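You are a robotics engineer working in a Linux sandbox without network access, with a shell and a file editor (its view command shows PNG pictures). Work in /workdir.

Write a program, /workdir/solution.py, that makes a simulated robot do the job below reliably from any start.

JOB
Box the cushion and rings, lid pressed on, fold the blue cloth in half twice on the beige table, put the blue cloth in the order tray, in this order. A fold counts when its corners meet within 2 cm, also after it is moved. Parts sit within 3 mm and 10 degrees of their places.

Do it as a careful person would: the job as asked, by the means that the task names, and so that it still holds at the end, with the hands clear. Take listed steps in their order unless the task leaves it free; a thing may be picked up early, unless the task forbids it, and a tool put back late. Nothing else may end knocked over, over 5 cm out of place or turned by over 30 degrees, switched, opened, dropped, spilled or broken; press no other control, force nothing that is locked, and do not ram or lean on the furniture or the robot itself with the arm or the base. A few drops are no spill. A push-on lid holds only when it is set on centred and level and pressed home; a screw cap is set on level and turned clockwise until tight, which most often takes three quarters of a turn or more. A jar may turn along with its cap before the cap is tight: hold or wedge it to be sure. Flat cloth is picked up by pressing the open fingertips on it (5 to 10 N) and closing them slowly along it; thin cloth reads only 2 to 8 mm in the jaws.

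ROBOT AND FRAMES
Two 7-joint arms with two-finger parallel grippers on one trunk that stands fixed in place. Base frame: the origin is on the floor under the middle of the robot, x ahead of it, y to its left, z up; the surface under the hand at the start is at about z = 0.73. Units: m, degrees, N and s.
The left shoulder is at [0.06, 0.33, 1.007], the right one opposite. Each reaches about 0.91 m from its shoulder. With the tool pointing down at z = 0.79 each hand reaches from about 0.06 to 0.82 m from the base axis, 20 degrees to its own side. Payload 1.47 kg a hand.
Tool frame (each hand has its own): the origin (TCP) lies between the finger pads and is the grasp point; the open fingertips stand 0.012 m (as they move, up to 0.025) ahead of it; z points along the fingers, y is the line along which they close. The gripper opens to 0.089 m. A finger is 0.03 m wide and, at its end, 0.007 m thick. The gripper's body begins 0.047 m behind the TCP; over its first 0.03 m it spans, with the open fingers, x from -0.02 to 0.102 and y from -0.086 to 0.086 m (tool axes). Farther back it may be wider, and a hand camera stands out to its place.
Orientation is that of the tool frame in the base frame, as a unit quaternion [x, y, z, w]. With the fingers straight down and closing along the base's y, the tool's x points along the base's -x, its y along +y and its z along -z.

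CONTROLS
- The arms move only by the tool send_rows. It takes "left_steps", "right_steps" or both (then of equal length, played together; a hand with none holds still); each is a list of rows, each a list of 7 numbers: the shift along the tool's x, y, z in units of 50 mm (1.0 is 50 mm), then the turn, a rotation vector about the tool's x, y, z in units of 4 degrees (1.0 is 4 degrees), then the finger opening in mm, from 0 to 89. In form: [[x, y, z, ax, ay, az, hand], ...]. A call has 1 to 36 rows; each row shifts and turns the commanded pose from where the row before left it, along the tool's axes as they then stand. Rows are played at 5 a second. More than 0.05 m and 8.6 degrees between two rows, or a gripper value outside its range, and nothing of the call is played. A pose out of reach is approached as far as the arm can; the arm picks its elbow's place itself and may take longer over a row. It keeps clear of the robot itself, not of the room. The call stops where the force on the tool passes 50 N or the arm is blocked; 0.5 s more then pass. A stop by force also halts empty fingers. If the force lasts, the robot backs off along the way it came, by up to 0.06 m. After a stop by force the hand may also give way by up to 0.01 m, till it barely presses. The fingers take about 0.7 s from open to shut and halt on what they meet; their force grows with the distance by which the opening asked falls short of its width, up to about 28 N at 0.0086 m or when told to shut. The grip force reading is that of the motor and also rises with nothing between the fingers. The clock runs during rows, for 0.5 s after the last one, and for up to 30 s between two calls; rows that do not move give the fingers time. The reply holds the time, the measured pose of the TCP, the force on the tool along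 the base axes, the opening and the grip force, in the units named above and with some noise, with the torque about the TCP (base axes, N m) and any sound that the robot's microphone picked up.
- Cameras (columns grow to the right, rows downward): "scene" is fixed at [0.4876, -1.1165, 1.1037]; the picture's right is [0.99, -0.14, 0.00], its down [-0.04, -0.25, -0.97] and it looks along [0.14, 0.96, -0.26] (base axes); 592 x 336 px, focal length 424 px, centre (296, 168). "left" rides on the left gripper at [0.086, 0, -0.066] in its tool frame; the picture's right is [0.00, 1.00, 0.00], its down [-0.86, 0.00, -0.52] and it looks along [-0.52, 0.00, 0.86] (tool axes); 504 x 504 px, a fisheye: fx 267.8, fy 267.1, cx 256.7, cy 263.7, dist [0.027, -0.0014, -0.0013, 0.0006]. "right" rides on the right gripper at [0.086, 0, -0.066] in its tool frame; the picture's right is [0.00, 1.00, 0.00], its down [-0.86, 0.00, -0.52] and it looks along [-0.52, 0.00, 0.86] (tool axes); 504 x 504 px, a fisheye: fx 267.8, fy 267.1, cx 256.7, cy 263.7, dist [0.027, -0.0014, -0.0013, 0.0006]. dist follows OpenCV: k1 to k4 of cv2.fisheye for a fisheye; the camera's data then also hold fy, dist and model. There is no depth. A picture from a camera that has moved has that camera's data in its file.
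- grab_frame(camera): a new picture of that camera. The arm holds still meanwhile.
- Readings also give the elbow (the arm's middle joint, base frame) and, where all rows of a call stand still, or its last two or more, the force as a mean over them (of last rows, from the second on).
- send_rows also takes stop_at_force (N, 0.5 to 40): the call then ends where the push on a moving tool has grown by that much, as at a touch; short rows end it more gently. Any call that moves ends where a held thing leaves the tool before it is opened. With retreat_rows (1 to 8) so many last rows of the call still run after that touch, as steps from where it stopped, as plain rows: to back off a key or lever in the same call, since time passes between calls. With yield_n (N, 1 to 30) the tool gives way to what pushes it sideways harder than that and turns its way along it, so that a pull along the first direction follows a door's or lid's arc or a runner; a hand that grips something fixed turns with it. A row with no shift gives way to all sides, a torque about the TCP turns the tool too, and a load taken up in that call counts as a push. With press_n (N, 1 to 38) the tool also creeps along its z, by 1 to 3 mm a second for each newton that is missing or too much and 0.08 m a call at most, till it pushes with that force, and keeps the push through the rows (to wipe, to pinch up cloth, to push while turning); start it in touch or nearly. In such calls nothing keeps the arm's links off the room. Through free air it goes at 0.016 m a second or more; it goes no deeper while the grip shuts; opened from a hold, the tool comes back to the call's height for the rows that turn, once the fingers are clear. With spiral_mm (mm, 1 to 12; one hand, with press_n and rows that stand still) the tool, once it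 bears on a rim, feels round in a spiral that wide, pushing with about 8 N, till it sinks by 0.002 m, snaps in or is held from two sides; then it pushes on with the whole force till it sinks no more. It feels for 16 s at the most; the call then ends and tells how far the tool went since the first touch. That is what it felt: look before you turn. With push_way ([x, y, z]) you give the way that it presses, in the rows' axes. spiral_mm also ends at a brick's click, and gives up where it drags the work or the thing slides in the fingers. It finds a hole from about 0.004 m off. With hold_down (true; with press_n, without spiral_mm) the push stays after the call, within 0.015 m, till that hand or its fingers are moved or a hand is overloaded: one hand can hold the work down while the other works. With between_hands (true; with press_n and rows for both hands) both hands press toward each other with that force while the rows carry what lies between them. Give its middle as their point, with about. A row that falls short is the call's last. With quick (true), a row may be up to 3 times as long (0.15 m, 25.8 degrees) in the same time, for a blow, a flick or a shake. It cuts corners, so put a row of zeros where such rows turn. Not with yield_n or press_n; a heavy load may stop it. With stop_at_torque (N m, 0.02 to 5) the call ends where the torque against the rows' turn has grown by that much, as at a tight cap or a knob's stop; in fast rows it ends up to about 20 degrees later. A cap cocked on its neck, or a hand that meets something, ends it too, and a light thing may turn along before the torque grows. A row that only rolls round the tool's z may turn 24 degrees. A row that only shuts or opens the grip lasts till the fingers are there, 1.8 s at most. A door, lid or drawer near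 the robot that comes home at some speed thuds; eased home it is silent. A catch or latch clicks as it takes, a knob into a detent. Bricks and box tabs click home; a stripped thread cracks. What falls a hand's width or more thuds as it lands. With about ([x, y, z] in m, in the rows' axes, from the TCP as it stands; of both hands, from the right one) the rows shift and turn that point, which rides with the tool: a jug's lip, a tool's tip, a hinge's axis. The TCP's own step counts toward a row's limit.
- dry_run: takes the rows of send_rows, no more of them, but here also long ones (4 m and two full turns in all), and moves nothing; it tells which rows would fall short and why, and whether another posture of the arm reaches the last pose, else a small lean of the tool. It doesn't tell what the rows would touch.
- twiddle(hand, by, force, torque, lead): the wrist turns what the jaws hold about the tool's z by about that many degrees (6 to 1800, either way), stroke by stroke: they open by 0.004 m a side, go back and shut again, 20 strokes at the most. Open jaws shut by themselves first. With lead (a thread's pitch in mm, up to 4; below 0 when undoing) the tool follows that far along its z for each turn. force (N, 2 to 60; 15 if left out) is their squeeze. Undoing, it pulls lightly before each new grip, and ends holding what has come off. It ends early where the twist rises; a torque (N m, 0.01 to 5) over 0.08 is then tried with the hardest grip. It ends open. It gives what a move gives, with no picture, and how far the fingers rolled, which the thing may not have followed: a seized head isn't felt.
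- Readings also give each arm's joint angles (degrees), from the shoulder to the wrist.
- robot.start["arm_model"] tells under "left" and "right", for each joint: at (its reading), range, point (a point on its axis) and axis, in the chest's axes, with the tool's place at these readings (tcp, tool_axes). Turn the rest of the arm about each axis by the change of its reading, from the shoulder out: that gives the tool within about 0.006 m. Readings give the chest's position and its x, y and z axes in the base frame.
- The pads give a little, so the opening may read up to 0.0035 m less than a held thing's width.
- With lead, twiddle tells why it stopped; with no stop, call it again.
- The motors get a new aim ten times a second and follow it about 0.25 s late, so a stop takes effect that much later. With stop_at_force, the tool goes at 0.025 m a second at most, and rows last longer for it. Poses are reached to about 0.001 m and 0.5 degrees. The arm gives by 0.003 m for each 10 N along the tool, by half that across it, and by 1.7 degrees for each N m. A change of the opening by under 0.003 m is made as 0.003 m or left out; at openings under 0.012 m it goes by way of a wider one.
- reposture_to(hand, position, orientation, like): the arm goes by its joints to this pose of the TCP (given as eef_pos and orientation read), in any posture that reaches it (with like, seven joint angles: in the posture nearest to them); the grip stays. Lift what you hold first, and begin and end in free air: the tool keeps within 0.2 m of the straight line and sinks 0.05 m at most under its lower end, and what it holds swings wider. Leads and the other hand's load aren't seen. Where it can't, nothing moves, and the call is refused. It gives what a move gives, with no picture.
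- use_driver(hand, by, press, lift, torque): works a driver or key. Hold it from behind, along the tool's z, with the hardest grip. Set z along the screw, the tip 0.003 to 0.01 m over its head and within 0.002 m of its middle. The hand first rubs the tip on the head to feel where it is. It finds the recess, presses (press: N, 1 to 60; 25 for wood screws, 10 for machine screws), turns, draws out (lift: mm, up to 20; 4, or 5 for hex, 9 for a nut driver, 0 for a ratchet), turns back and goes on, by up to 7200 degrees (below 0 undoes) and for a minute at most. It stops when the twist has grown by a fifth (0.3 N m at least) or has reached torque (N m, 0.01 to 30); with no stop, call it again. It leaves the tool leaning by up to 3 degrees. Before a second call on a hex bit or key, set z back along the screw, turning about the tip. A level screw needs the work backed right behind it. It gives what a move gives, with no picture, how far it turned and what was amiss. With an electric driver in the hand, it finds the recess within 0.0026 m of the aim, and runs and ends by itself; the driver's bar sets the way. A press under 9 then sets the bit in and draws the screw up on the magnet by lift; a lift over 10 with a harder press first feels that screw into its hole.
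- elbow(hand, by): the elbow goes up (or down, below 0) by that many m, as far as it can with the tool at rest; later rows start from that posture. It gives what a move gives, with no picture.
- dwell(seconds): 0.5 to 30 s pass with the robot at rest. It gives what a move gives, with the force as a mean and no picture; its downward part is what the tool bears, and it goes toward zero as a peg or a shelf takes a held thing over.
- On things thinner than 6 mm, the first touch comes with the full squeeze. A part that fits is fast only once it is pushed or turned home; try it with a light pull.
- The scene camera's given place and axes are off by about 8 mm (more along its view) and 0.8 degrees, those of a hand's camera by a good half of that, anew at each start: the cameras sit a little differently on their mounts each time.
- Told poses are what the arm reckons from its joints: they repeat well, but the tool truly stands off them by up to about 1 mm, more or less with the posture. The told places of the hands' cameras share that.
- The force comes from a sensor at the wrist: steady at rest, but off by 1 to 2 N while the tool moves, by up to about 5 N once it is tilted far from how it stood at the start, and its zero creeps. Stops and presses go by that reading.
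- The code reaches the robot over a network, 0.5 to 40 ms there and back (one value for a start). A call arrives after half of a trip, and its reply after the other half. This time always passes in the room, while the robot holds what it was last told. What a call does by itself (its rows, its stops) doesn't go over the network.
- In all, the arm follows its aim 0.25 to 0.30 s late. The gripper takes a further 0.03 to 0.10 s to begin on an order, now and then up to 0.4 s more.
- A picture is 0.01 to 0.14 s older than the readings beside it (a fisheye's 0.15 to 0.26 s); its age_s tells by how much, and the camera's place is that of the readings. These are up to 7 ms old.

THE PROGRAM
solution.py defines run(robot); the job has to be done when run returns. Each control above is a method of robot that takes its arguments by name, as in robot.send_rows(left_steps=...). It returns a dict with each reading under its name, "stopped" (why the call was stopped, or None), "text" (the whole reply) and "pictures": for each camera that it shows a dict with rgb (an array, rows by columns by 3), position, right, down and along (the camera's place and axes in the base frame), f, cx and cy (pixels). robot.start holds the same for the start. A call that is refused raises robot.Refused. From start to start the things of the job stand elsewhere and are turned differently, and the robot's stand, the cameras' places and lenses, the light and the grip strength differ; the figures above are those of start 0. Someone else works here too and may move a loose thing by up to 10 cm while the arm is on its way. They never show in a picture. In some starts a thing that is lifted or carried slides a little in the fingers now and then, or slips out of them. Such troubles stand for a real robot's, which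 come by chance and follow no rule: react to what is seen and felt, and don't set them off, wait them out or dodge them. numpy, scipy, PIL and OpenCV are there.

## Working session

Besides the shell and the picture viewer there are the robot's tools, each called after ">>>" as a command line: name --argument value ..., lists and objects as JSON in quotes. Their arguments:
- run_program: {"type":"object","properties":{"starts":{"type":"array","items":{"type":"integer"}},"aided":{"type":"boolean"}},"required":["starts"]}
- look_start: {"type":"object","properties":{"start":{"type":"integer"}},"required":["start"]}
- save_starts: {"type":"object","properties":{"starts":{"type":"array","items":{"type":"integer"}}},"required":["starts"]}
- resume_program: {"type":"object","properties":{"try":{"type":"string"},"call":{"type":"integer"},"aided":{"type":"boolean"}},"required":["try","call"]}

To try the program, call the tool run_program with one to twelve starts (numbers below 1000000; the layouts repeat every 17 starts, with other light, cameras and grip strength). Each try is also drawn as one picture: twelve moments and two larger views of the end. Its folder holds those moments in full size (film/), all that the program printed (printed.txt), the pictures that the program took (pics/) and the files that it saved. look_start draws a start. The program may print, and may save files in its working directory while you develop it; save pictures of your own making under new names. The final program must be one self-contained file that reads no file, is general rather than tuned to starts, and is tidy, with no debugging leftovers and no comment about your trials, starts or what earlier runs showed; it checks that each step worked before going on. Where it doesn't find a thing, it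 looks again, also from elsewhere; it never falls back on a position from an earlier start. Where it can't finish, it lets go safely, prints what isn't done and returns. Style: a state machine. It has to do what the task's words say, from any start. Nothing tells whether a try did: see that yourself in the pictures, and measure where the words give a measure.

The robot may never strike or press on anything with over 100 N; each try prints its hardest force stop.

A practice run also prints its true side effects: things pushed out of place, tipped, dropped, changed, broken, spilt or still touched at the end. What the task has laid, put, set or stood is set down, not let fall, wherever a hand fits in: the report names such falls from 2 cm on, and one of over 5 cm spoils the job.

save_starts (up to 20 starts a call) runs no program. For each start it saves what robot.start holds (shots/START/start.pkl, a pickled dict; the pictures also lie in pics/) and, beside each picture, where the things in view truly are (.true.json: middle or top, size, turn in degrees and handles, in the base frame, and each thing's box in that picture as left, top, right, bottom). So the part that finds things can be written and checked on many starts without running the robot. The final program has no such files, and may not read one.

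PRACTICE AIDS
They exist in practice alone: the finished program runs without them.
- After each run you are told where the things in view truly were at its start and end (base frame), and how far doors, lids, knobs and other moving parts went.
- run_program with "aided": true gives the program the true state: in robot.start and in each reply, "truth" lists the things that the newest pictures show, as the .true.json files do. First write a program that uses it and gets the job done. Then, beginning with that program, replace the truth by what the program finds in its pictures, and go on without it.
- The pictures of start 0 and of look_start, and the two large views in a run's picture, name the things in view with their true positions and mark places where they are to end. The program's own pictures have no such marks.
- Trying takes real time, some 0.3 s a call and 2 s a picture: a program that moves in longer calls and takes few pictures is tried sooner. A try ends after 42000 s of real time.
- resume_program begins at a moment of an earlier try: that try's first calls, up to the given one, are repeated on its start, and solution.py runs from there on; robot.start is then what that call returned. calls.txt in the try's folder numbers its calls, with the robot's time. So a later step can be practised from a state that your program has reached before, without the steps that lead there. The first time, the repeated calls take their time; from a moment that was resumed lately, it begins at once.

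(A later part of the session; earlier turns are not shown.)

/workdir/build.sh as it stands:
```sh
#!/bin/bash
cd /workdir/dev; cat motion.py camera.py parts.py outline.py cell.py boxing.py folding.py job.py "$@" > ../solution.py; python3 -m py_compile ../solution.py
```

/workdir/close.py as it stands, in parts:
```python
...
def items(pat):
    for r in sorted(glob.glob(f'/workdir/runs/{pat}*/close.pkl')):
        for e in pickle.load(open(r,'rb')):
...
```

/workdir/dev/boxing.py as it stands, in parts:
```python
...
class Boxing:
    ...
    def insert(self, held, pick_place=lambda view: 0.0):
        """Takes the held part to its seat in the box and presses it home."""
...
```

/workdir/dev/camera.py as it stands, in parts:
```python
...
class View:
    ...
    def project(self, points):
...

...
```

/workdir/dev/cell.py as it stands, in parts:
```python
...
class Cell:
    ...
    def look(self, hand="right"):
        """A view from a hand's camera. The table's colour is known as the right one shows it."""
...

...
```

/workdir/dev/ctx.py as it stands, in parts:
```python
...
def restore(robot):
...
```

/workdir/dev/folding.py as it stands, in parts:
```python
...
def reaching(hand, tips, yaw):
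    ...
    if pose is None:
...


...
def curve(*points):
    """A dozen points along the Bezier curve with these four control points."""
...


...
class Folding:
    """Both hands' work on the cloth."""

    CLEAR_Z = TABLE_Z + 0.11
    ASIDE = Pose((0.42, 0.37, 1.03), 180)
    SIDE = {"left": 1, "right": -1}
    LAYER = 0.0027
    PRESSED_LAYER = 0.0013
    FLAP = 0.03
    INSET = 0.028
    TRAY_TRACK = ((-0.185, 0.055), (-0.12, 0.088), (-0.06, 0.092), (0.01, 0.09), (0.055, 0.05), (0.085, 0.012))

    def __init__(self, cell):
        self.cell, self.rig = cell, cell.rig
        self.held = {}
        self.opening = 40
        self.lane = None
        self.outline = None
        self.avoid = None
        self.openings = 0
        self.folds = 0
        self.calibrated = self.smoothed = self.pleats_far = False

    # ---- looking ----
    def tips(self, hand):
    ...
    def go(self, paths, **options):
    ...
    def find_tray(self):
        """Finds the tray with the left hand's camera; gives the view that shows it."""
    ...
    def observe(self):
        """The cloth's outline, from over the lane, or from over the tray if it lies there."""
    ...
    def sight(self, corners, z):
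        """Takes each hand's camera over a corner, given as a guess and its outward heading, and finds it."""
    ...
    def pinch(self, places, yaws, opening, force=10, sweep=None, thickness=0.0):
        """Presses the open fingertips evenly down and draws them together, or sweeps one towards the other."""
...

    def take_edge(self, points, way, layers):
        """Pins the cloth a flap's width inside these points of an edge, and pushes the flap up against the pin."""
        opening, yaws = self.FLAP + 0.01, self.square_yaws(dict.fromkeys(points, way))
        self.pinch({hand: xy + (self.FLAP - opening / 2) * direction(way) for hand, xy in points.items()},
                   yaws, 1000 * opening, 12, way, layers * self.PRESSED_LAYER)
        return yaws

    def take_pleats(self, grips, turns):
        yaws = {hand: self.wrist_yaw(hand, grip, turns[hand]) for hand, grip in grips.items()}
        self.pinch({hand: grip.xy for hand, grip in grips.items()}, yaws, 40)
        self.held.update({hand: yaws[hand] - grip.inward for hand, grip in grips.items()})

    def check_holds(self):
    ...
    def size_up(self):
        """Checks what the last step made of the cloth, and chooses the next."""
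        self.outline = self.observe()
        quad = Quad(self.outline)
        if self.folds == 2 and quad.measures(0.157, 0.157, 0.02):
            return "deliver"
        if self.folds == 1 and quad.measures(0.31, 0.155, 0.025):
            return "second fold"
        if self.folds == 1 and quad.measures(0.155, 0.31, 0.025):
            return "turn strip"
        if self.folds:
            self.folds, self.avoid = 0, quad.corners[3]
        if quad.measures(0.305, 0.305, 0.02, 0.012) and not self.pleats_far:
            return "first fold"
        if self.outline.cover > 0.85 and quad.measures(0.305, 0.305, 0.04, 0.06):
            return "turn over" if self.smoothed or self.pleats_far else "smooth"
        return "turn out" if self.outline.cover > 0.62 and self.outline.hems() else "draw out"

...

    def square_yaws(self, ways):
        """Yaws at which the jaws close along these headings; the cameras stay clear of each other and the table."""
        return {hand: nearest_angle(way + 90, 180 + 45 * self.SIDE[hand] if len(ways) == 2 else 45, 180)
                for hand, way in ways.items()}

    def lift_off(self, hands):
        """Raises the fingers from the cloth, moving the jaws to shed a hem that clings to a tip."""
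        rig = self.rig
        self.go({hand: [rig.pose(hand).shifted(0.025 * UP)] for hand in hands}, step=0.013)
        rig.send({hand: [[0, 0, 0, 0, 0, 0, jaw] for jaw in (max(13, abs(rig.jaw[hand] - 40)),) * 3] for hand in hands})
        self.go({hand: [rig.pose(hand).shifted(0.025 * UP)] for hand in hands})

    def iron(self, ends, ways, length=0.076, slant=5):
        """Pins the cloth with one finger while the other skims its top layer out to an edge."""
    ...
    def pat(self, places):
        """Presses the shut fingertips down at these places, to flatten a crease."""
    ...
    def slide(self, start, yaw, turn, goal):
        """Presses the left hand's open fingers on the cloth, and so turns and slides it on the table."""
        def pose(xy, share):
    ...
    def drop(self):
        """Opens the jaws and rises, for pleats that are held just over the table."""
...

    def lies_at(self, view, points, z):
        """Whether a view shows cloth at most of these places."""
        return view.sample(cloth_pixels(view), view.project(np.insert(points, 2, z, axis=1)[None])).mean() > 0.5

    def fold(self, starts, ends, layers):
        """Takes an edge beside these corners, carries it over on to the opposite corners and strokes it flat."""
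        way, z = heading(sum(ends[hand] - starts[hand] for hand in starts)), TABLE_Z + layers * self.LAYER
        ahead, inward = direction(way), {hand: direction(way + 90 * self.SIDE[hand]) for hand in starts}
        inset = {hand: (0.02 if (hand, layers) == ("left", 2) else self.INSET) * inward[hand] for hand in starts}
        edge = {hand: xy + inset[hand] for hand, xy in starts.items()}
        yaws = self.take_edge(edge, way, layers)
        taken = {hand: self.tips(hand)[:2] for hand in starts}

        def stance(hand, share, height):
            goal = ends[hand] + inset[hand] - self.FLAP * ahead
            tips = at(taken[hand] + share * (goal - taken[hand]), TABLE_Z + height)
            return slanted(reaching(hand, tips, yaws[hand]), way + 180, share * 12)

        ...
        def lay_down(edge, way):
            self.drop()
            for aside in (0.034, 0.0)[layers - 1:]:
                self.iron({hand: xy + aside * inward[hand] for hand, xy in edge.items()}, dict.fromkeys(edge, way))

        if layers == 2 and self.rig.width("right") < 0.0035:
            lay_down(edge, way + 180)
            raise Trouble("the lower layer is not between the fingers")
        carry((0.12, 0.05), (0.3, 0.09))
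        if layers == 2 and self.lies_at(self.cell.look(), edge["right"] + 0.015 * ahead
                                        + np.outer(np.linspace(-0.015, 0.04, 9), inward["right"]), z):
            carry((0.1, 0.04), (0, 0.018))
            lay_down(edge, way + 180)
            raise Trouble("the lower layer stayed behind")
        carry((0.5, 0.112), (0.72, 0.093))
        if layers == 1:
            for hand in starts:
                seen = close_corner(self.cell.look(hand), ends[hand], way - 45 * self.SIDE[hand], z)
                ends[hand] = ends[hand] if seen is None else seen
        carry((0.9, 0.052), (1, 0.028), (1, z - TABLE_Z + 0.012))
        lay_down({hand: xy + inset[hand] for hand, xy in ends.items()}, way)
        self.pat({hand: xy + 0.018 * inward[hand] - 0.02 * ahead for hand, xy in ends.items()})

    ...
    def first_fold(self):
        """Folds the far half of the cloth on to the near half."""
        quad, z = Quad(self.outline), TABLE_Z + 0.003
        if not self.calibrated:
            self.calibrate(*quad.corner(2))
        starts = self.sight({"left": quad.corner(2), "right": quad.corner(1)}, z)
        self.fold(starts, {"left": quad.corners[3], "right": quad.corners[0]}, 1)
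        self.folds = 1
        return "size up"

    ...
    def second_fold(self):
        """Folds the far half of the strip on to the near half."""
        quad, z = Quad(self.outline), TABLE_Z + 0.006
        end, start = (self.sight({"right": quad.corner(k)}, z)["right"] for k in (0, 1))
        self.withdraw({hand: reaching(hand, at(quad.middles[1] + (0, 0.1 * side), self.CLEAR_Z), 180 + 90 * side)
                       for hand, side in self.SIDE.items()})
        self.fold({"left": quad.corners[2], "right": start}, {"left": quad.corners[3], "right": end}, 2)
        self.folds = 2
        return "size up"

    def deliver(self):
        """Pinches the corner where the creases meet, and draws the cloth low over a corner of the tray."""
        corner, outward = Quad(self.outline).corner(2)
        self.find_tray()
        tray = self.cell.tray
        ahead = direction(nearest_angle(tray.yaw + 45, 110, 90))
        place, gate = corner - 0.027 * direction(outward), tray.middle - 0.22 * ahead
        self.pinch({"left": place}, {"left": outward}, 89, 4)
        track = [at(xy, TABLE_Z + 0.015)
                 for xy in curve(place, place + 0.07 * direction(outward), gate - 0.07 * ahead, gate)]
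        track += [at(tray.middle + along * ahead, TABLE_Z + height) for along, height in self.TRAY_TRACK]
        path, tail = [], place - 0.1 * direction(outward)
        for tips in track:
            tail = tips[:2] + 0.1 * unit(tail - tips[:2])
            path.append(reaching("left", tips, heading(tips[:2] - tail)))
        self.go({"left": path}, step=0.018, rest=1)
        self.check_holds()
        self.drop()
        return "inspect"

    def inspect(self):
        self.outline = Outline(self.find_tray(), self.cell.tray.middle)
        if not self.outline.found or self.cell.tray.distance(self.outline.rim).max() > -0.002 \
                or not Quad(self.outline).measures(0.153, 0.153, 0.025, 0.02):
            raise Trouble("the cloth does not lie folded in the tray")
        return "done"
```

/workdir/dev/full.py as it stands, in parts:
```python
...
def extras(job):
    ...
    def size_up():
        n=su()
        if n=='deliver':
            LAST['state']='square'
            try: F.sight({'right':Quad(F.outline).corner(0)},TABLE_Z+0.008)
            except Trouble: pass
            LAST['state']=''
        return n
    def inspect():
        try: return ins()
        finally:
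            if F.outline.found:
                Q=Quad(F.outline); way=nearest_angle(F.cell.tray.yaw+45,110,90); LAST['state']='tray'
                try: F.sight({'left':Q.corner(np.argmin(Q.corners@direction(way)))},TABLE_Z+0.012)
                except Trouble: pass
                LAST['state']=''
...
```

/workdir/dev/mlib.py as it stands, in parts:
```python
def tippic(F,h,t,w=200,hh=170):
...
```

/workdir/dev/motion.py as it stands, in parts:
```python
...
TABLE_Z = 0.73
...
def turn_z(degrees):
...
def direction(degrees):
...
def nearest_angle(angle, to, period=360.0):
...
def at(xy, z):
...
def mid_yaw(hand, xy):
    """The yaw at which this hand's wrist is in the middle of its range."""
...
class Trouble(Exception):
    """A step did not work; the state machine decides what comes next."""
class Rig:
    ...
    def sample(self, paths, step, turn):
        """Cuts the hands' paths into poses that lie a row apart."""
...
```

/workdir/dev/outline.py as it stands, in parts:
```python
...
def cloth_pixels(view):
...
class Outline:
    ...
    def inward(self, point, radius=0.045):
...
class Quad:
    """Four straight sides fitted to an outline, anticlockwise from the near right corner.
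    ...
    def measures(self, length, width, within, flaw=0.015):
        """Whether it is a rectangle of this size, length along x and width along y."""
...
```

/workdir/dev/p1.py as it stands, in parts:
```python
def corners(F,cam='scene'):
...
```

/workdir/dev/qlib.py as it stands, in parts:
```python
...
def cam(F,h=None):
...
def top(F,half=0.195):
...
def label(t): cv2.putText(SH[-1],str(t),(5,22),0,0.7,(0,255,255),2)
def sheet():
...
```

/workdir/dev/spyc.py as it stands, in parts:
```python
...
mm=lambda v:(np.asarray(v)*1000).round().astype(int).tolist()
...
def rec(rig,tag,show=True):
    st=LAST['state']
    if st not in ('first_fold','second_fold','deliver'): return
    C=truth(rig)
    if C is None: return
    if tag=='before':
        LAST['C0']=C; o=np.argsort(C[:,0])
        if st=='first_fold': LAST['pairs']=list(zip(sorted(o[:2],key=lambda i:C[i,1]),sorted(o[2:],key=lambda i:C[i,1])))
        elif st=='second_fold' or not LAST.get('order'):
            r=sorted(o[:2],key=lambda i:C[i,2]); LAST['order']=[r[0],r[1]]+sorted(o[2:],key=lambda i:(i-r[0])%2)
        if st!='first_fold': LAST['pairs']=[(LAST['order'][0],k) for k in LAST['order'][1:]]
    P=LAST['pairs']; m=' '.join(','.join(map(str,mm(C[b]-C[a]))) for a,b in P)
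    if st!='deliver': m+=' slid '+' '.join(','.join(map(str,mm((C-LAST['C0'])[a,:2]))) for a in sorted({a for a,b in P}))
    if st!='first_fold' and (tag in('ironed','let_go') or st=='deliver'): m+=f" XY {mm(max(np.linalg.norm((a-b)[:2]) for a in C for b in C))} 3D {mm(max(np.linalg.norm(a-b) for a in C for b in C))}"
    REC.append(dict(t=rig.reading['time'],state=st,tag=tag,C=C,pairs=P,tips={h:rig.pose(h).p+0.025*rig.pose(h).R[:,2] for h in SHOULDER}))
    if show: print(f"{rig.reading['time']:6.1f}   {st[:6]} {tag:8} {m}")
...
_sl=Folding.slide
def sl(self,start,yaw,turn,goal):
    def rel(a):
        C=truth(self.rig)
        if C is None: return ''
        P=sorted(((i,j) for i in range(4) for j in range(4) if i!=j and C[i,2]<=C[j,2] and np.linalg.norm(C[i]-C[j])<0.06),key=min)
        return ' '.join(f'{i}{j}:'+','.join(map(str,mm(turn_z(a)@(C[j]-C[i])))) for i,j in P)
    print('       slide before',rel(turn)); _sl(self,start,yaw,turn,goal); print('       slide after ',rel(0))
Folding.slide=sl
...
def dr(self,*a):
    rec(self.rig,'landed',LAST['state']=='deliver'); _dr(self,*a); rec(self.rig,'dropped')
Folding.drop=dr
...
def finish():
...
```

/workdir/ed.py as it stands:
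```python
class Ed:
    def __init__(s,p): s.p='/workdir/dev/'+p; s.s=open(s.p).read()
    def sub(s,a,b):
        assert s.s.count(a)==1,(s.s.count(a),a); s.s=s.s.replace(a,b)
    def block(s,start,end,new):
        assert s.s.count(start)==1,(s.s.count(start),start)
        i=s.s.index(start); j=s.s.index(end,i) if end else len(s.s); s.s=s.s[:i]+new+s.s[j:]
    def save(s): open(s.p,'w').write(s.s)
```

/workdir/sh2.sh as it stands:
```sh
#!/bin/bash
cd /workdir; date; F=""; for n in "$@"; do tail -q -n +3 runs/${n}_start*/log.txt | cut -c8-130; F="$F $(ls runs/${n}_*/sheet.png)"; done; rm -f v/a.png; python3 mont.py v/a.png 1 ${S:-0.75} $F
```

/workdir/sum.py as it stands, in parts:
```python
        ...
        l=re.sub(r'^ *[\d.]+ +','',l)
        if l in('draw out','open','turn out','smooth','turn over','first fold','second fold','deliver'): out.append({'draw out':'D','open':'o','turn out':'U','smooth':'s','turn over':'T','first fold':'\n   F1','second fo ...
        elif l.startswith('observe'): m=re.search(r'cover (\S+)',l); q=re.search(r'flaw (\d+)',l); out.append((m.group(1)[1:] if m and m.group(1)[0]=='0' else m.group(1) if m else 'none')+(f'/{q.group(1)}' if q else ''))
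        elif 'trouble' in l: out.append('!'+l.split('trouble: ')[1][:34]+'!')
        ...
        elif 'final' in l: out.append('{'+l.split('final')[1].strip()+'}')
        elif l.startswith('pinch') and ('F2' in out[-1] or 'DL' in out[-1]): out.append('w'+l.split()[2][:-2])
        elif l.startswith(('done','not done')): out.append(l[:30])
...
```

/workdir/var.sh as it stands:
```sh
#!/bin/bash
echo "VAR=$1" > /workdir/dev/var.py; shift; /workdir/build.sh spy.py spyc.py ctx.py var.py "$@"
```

>>> resume_program --try "092_start52" --call 342 --aided true

```text
start 52: the program ran to its end; ended at 624 s after 60 calls; force stops 0; side effects: none; picture: runs/095_start52/film.png
truly, at the start (base frame, m): ring box middle [0.389, -0.129, 0.746], turned -106.0 degrees; ring cushion middle [0.358, -0.028, 0.742], turned -17.0 degrees; copper ring middle [0.392, -0.258, 0.75], turned -29.0 degrees; copper ring middle [0.292, -0.219, 0.75], turned -93.0 degrees; copper ring middle [0.496, -0.242, 0.741], turned 1.0 degrees; ring box lid middle [0.288, -0.15, 0.754], turned -17.0 degrees; blue cloth middle [0.454, 0.051, 0.746], its own corners [[0.51, -0.028, 0.731], [0.457, 0.06, 0.731], [0.365, 0.16, 0.731], [0.518, 0.037, 0.731]], 28% lying open; beige table top [0.596, 0.102, 0.73], turned 90.0 degrees; order tray top [0.419, 0.434, 0.734], turned -73.0 degrees; grey work board middle [0.361, -0.256, 0.737], turned -87.0 degrees; order tray middle [0.419, 0.434, 0.744], turned -73.0 degrees
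truly, at the end (base frame, m): ring box middle [0.574, -0.3, 0.738], turned -178.0 degrees; ring box lid middle [0.574, -0.3, 0.762], turned 2.0 degrees; blue cloth middle [0.406, 0.475, 0.739], its own corners [[0.327, 0.532, 0.735], [0.315, 0.53, 0.755], [0.319, 0.532, 0.751], [0.326, 0.531, 0.736]], 26% lying open; beige table top [0.596, 0.102, 0.73], turned 90.0 degrees; order tray top [0.417, 0.441, 0.734], turned -74.0 degrees; order tray middle [0.417, 0.441, 0.744], turned -74.0 degrees; grey work board middle [0.358, -0.261, 0.737], turned -86.0 degrees
```

```bash
cd /workdir && ./sh2.sh 094 095 | grep -v "^slide\|^observe\|^start"
```

```text
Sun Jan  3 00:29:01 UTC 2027
slid 0,1,2 4,-1,11 4,9,16 z 2 XY 10 3D 19
pinch l 0.0mm 22N
 the cloth is not between the fingers

slid 0,1,2 4,-1,11 3,10,16 z 2 XY 10 3D 19
pinch l 7.0mm 13N
pinched 1,0,2 8,-5,37 8,2,39 z 11 XY 9 3D 40
landed 0,0,4 1,2,40 2,7,40 z 16 XY 7 3D 41
dropped 1,2,2 9,-2,12 10,8,15 z 10 XY 12 3D 19
ironed 1,2,1 8,3,15 11,6,20 z 6 XY 13 3D 24
patted 0,1,1 7,4,16 10,8,20 z 5 XY 12 3D 23
```

View /workdir/v/a.png

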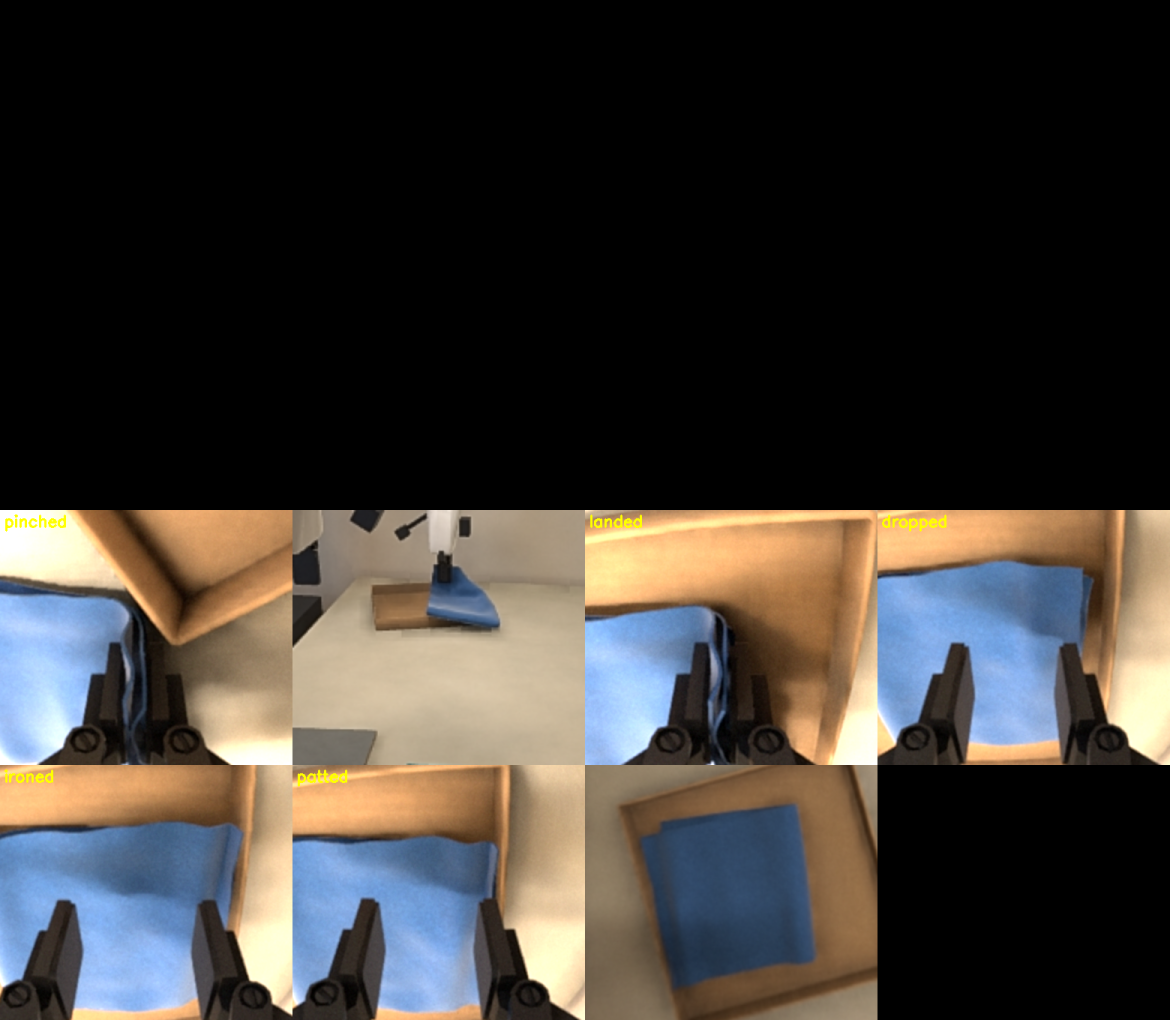

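```bash
cd /workdir
cat > e.py <<'EOF'
from ed import Ed
e=Ed('folding.py')
e.sub('''    TRAY_TRACK = ((-0.185, 0.055), (-0.12, 0.088), (-0.06, 0.092), (0.01, 0.09), (0.055, 0.05), (0.085, 0.012))
''','''    BITE = 0.044
''')
e.sub('''        self.folds = 0
        self.calibrated''','''        self.folds = 0
        self.open_way = None
        self.calibrated''')
e.block('    def take_edge(','    def take_pleats(','''    def take_edge(self, points, way, layers, flap=FLAP):
        """Pins the cloth a flap's width inside these points of an edge, and pushes the flap up against the pin."""
        opening, yaws = flap + 0.01, self.square_yaws(dict.fromkeys(points, way))
        self.pinch({hand: xy + (flap - opening / 2) * direction(way) for hand, xy in points.items()},
                   yaws, 1000 * opening, 12, way, layers * self.PRESSED_LAYER)
        return yaws

''')
e.block('    def square_yaws(','    def lift_off(','''    def square_yaws(self, ways):
        """Yaws at which the jaws close along these headings, with the cameras clear of each other."""
        return {hand: nearest_angle(way + 90, 180 + 45 * self.SIDE[hand] if len(ways) == 2
                                    else self.rig.pose(hand).yaw, 180) for hand, way in ways.items()}

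''')
e.block('    def lies_at(','    def fold(','''    def left_behind(self, hand, point, way):
        """Whether a layer still lies at the point from which this hand has lifted an edge."""
        along = np.outer(np.linspace(-0.015, 0.04, 9), direction(self.rig.pose(hand).yaw))
        points, view = np.insert(point + 0.012 * direction(way) + along, 2, TABLE_Z + 0.004, axis=1), self.cell.look(hand)
        return view.sample(cloth_pixels(view), view.project(points[None])).mean() > 0.5

''')
e.sub('''        if layers == 2 and self.lies_at(self.cell.look(), edge["right"] + 0.015 * ahead
                                        + np.outer(np.linspace(-0.015, 0.04, 9), inward["right"]), z):
''','''        if layers == 2 and self.left_behind("right", edge["right"], way):
''')
e.sub('''        self.folds = 2
''','''        self.folds, self.open_way = 2, 225
''')
e.block('    def deliver(','    def inspect(','''    def face_tray(self, place):
        """Slides the folded cloth to a place with its open corner towards the tray; gives where that corner is."""
        quad = Quad(self.outline)
        outward = nearest_angle(quad.corner(np.argmax(quad.corners @ direction(self.open_way)))[1], self.open_way)
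        self.slide(quad.corners.mean(0), 90 + max(outward - 90, 45), 90 - outward, place)
        self.open_way = 90
        return self.sight({"left": (place + (0, 0.11), 90)}, TABLE_Z + 0.008)["left"]

    def deliver(self):
        """Takes all four layers beside the open corner, so that they cannot shift there, and trails them into the tray."""
        self.find_tray()
        tray = self.cell.tray
        turn = min(nearest_angle(tray.yaw - 45, 28, 90), mid_yaw("left", tray.middle) + 165 - 315)
        goal = tray.middle + (0.079 - self.BITE - 0.008) * direction(45 + turn) + (0.079 - self.INSET) * direction(135 + turn)
        corner = self.face_tray(np.array([min(goal[0] + 0.3 * np.tan(np.radians(turn / 2)), 0.6),
                                          tray.corners[:, 1].min() - 0.165]))
        edge = corner + self.INSET * direction(315)
        self.take_edge({"left": edge}, 225, 4, self.BITE)
        start = self.tips("left")[:2]
        self.go({"left": [reaching("left", at(start + 0.01 * direction(225), TABLE_Z + 0.05), 315)]}, step=0.012, rest=2)
        if self.left_behind("left", edge, 225):
            self.go({"left": [reaching("left", at(start, TABLE_Z + 0.018), 315)]}, step=0.012)
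            self.drop()
            self.iron({"left": edge}, {"left": 45})
            raise Trouble("the lowest layer stayed behind")
        track = curve(start, start + (0, 0.1), goal - 0.1 * direction(90 + turn), goal)
        self.go({"left": [reaching("left", at(xy, TABLE_Z + np.interp(share, [0, 0.3, 0.7, 0.9, 1], [0.05, 0.075, 0.075, 0.045, 0.018])),
                                   315 + turn * min(1, share / 0.7))
                          for xy, share in zip(track, np.linspace(0, 1, 13)[1:])]}, step=0.018, rest=1)
        self.check_holds()
        self.drop()
        edge = goal + (self.BITE + 0.008) * direction(45 + turn)
        self.iron({"left": edge}, {"left": 45 + turn})
        self.pat({"left": edge - 0.02 * direction(45 + turn) + 0.01 * direction(135 + turn)})
        return "inspect"

''')
e.save()
e=Ed('spyc.py')
e.sub("""    if tag=='before':
        LAST['C0']=C""","""    if tag=='before' or 'pairs' not in LAST:
        LAST['C0']=C""")
e.sub("""    P=LAST['pairs']; m=' '.join(','.join(map(str,mm(C[b]-C[a]))) for a,b in P)""",
"""    P=LAST['pairs']; Rz=turn_z(135 if tag in('before','pinched') else 450-LAST.get('yaw',315)) if st=='deliver' else np.eye(3)
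    m=' '.join(','.join(map(str,mm(Rz@(C[b]-C[a])))) for a,b in P)""")
e.sub("""    rec(self.rig,'landed',LAST['state']=='deliver');""","""    LAST['yaw']=self.rig.pose('left').yaw; rec(self.rig,'landed',False);""")
e.sub("""    print('       slide before',rel(turn)); _sl(self,start,yaw,turn,goal); print('       slide after ',rel(0))""",
"""    a=rel(turn); _sl(self,start,yaw,turn,goal); print('       slide',a[:50],'->',rel(0)[:50])""")
e.sub("""        elif st=='second_fold' or not LAST.get('order'):""","""        elif st=='deliver' and not LAST.get('order'): LAST['order']=list(np.argsort(C[:,2]))
        elif st=='second_fold':""")
e.save()
EOF
python3 e.py; cat > dev/q21.py <<'EOF'
_dr2=Folding.drop
def dr2(self,*a):
    tippic(self,'left','landed',260,220); _dr2(self,*a); tippic(self,'left','dropped',260,220)
Folding.drop=dr2
_lb=Folding.left_behind
def lb(self,h,*a):
    r=_lb(self,h,*a); cam(self); label(r); return r
Folding.left_behind=lb
def run(robot):
    job=restore(robot); F=job.folding; rig=F.rig; F.calibrated=True; F.open_way=225
    try:
        F.outline=F.observe(); F.deliver()
        try: F.inspect()
        finally: top(F,0.15)
    except Trouble as e: print('TROUBLE',e)
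    finally: sheet(); finish()
EOF
./var.sh 0 qlib.py mlib.py q21.py
```

```text
(no output)
```

>>> resume_program --try "092_start52" --call 342 --aided true

```text
start 52: the program ran to its end; ended at 631 s after 63 calls; force stops 0; side effects: none; picture: runs/096_start52/film.png
truly, at the start (base frame, m): ring box middle [0.389, -0.129, 0.746], turned -106.0 degrees; ring cushion middle [0.358, -0.028, 0.742], turned -17.0 degrees; copper ring middle [0.392, -0.258, 0.75], turned -29.0 degrees; copper ring middle [0.292, -0.219, 0.75], turned -93.0 degrees; copper ring middle [0.496, -0.242, 0.741], turned 1.0 degrees; ring box lid middle [0.288, -0.15, 0.754], turned -17.0 degrees; blue cloth middle [0.454, 0.051, 0.746], its own corners [[0.51, -0.028, 0.731], [0.457, 0.06, 0.731], [0.365, 0.16, 0.731], [0.518, 0.037, 0.731]], 28% lying open; beige table top [0.596, 0.102, 0.73], turned 90.0 degrees; order tray top [0.419, 0.434, 0.734], turned -73.0 degrees; grey work board middle [0.361, -0.256, 0.737], turned -87.0 degrees; order tray middle [0.419, 0.434, 0.744], turned -73.0 degrees
truly, at the end (base frame, m): ring box middle [0.574, -0.3, 0.738], turned -178.0 degrees; ring box lid middle [0.574, -0.3, 0.762], turned 2.0 degrees; blue cloth middle [0.419, 0.426, 0.741], its own corners [[0.352, 0.501, 0.735], [0.337, 0.496, 0.747], [0.344, 0.508, 0.743], [0.351, 0.502, 0.736]], 25% lying open; beige table top [0.596, 0.102, 0.73], turned 90.0 degrees; order tray top [0.419, 0.434, 0.734], turned -73.0 degrees; order tray middle [0.419, 0.434, 0.744], turned -73.0 degrees; grey work board middle [0.358, -0.261, 0.737], turned -86.0 degrees
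```

```bash
cd /workdir && ./sh2.sh 096
```

```text
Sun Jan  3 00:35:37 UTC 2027
observe top1 cover 0.28 true [3, 18, 9, 9] quad [155, 158, 159, 164] flaw 6
slide 01:-10,4,15 02:-1,3,11 03:-2,1,2 21:-9,1,4 31:-8,3 -> 01:-9,4,15 02:0,4,11 03:-1,0,2 21:-9,0,4 31:-8,4,1
  delive before   1,-1,2 -3,-3,11 4,-9,15 XY 10 3D 18
  delive pinched  -1,-1,2 -11,-4,36 -6,-9,38 XY 12 3D 40
pinch l 6.2mm 22N
  delive dropped  1,-2,2 -6,-7,16 3,-14,18 XY 14 3D 23
  delive ironed   -1,0,2 -7,-7,10 5,-14,15 XY 15 3D 21
  delive ironed   -1,-1,1 -7,-8,8 5,-15,12 XY 16 3D 20
  delive final    -1,-1,1 -7,-8,8 5,-15,12 XY 16 3D 20
inspect top2 cover 0.27 true [2, 20, 14, 12] quad [163, 145, 153, 163] flaw 9 in tray -0.015
```

View /workdir/v/a.png

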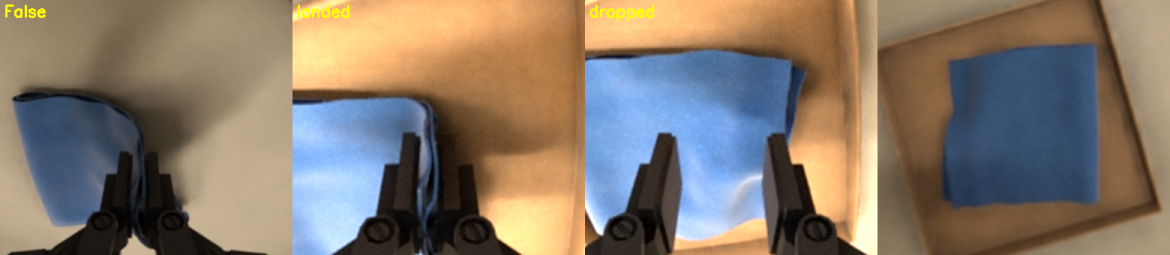

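```bash
cd /workdir
python3 - <<'EOF'
import glob,re
for d in sorted(glob.glob('runs/080_start*'))+sorted(glob.glob('runs/069_start*')):
    L=open(d+'/log.txt').read()
    for m in re.finditer(r'observe (top\d+ cover \S+ true .* flaw \d+)\n(first fold)',L): print(d[5:],m.group(1).replace(' ','').replace('true',' T').replace('quad',' Q').replace('flaw',' f').replace('cover',' '))
EOF
python3 sum.py 080 170 | cut -c1-190
```

```text
080_start46 top15 1.09 T[307,312,310,302] Q[313,309,308,319] f8
080_start47 top5 1.04 T[301,296,285,298] Q[302,313,305,301] f10
080_start49 top5 1.08 T[308,308,310,308] Q[315,309,307,314] f4
080_start50 top7 1.00 T[258,312,260,306] Q[288,314,286,311] f8
080_start51 top5 1.07 T[312,311,302,303] Q[316,310,302,311] f4
080_start52 top5 1.04 T[305,301,297,310] Q[303,306,302,309] f6
080_start54 top8 1.08 T[307,310,312,307] Q[307,313,311,311] f9
080_start55 top9 1.08 T[307,289,291,300] Q[306,315,313,311] f10
080_start56 top6 1.07 T[313,313,300,310] Q[316,307,302,315] f5
080_start57 top8 1.03 T[311,311,297,300] Q[295,310,307,303] f6
069_start34 top5 1.06 T[302,305,301,297] Q[308,307,305,309] f9
069_start35 top4 1.04 T[249,302,305,305] Q[290,306,317,313] f14
069_start35 top17 1.05 T[292,305,313,300] Q[304,308,306,309] f11
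069_start36 top7 1.07 T[304,312,309,286] Q[309,314,312,306] f10
069_start36 top33 1.02 T[289,307,312,267] Q[307,307,285,308] f9
069_start36 top38 1.07 T[285,312,314,290] Q[308,314,308,309] f6
069_start37 top6 1.08 T[312,310,300,310] Q[315,310,310,309] f8
069_start38 top5 1.06 T[308,302,304,315] Q[309,308,307,312] f6
069_start38 top19 1.07 T[312,309,304,297] Q[315,314,307,305] f7
069_start39 top6 1.07 T[303,307,302,293] Q[309,315,305,309] f11
069_start41 top5 1.04 T[305,301,311,309] Q[301,313,298,306] f5
069_start41 top16 1.04 T[309,308,302,290] Q[302,302,307,307] f9
069_start41 top17 1.04 T[306,307,294,303] Q[302,310,302,306] f9
069_start42 top7 1.06 T[308,308,300,308] Q[302,307,311,311] f9
069_start44 top7 1.04 T[298,305,305,312] Q[303,309,301,307] f6
069_start44 top15 1.00 T[298,300,305,304] Q[314,293,288,303] f11
069_start44 top32 0.99 T[289,288,294,297] Q[300,293,299,305] f10
46 .34 D !the cloth is not between the finge! .35 D o .37 .58/19 D o .53 o .78/19 1.05/9 T 1.08/7 | F1 [-60,14,-12 -7,-6,12] .54/13 D o .50 o .51/21 o .67/23 .68/26 U 1.03 ...
47 .33 D o .38 o .63/26 .83/7 U 1.04/10 | F1 [-2,6,2 4,-4,7] .54/7 | F2 w2.7 [-1,5,3 29,-8,14 -5,47,9 XY 65 3D 65] .31/9 D o .35 o .75 o .49 .49 D o .42/28 o .53 !the cl ...
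48 the right hand cannot reach its place the right hand cannot reach its place the right hand cannot reach its place the right hand cannot reach its place  
49 .28 D o .45 o .64/19 1.06/7 T 1.08/4 | F1 [12,-4,-6 8,-2,1] .55/6 | F2 w5.5 [-5,4,-2 -12,27,9 -7,19,1 XY 30 3D 31] .30/10 | DL w6.0 {-8,-16,3 -27,-7,5 -19,-4,-1 XY  ...
50 .28 D o .53 o .66/20 !the cloth is not between the finge! o .67/17 !the cloth is not between the finge! o .68/21 1.06/8 T 1.00/8 | F1 [-26,2,1 -8,-3,19] .59/6 | F2 w4 ...
51 .23/29 D o .32/21 o .57 1.03/8 T 1.07/4 | F1 [6,-1,5 17,4,11] .55/7 | F2 w5.9 [2,0,2 14,7,4 1,17,9 XY 17 3D 19] .29/7 | DL w5.9 {7,6,0 4,22,-2 -13,13,3 XY 22 3D 22} ...
52 .32 D o .40 o .61/28 .92 U 1.04/6 | F1 [3,-3,4 1,-3,11] .55/8 | F2 w2.3 [3,-4,2 -1,13,6 -8,40,10 XY 45 3D 46] .31/8 | DL w4.3 {-2,3,3 -20,-9,11 -43,-37,12 XY 57 3D  ...
53 the views of the box disagree the cushion is not seated the cushion is not seated the cushion is not seated  
54 .31 D o .38 o .39 1.05/7 T 1.05/20 s 1.03/25 T 1.07/22 s 1.08/9 | F1 [-7,12,2 -7,-1,13] .55/14 | F2 w2.7 [-3,10,-1 -7,9,13 -4,41,13 XY 41 3D 43] .29/11 | DL w4.3 {- ...
55 the cushion is no longer in its place .30 D o .44 o .57/17 o .57/16 .60/18 D o .54 o .70/27 1.00/15 T 1.08/10 | F1 [4,4,2 22,-11,-9] .55/7 | F2 w8.0 [1,3,3 6,21,16 -12,23,3 XY 26 3D 27] .
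56 .27 D o .43 o .55/27 .86 U 1.05/9 T 1.07/5 | F1 [8,2,12 3,-1,2] .56/6 | F2 w2.0 [4,3,11 -4,31,8 -12,45,2 XY 47 3D 47] .32/7 | DL w6.8 {-6,4,7 -33,0,6 -52,-6,1 XY 52 ...
57 .31 D o .51 o .51/24 o .58/17 .59/16 D o .54 .80/9 U 1.03/6 | F1 [13,5,10 18,3,5] .55/6 | F2 w2.0 [13,5,10 25,295,3 14,307,-4 XY 307 3D 307] !the lower layer stayed b ...
```

```bash
cd /workdir && cat > e.py <<'EOF'
from ed import Ed
e=Ed('folding.py')
e.sub('''    def fold(self, starts, ends, layers):
        """Takes an edge beside these corners, carries it over on to the opposite corners and strokes it flat."""
''','''    def fold(self, starts, ends, layers, allowance):
        """Takes an edge beside these corners, carries it over on to the opposite corners and strokes it flat.

        It is laid an allowance off them, for the way that the layers shift in the later steps.
        """
''')
e.sub('ends[hand] + inset[hand] - self.FLAP * ahead','ends[hand] + allowance + inset[hand] - self.FLAP * ahead')
e.sub('lay_down({hand: xy + inset[hand] for','lay_down({hand: xy + allowance + inset[hand] for')
e.sub('''"right": quad.corners[0]}, 1)''','''"right": quad.corners[0]}, 1, (0, 0.003))''')
e.sub('''"right": end}, 2)''','''"right": end}, 2, (0, 0.006))''')
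e.sub('quad.measures(0.305, 0.305, 0.02, 0.012)','quad.measures(0.309, 0.309, 0.013, 0.012)')
e.save()
e=Ed('full.py')
e.sub("""        if n=='deliver':""","""        if n=='first fold':
            LAST['state']='near'; Q=Quad(F.outline)
            try: F.sight({'right':Q.corner(0),'left':Q.corner(3)},TABLE_Z+0.003)
            except Trouble: pass
            LAST['state']=''
        if n=='deliver' and F.open_way==225:""")
e.sub("way=nearest_angle(F.cell.tray.yaw+45,110,90)","way=118")
e.sub("np.argmin(Q.corners@","np.argmax(Q.corners@")
e.save()
s=open('/workdir/sum.py').read().replace("'second fold','deliver'): out","'turn strip','second fold','deliver'): out").replace("'deliver':'\\n   DL'","'turn strip':'R','deliver':'\\n   DL'").replace("out.append('w'+l.split()[2][:-2])","out.append('w'+l.split()[-2][:-2])")
open('/workdir/sum.py','w').write(s)
EOF
python3 e.py; ./build.sh spy.py spyc.py full.py
```

```text
(no output)
```

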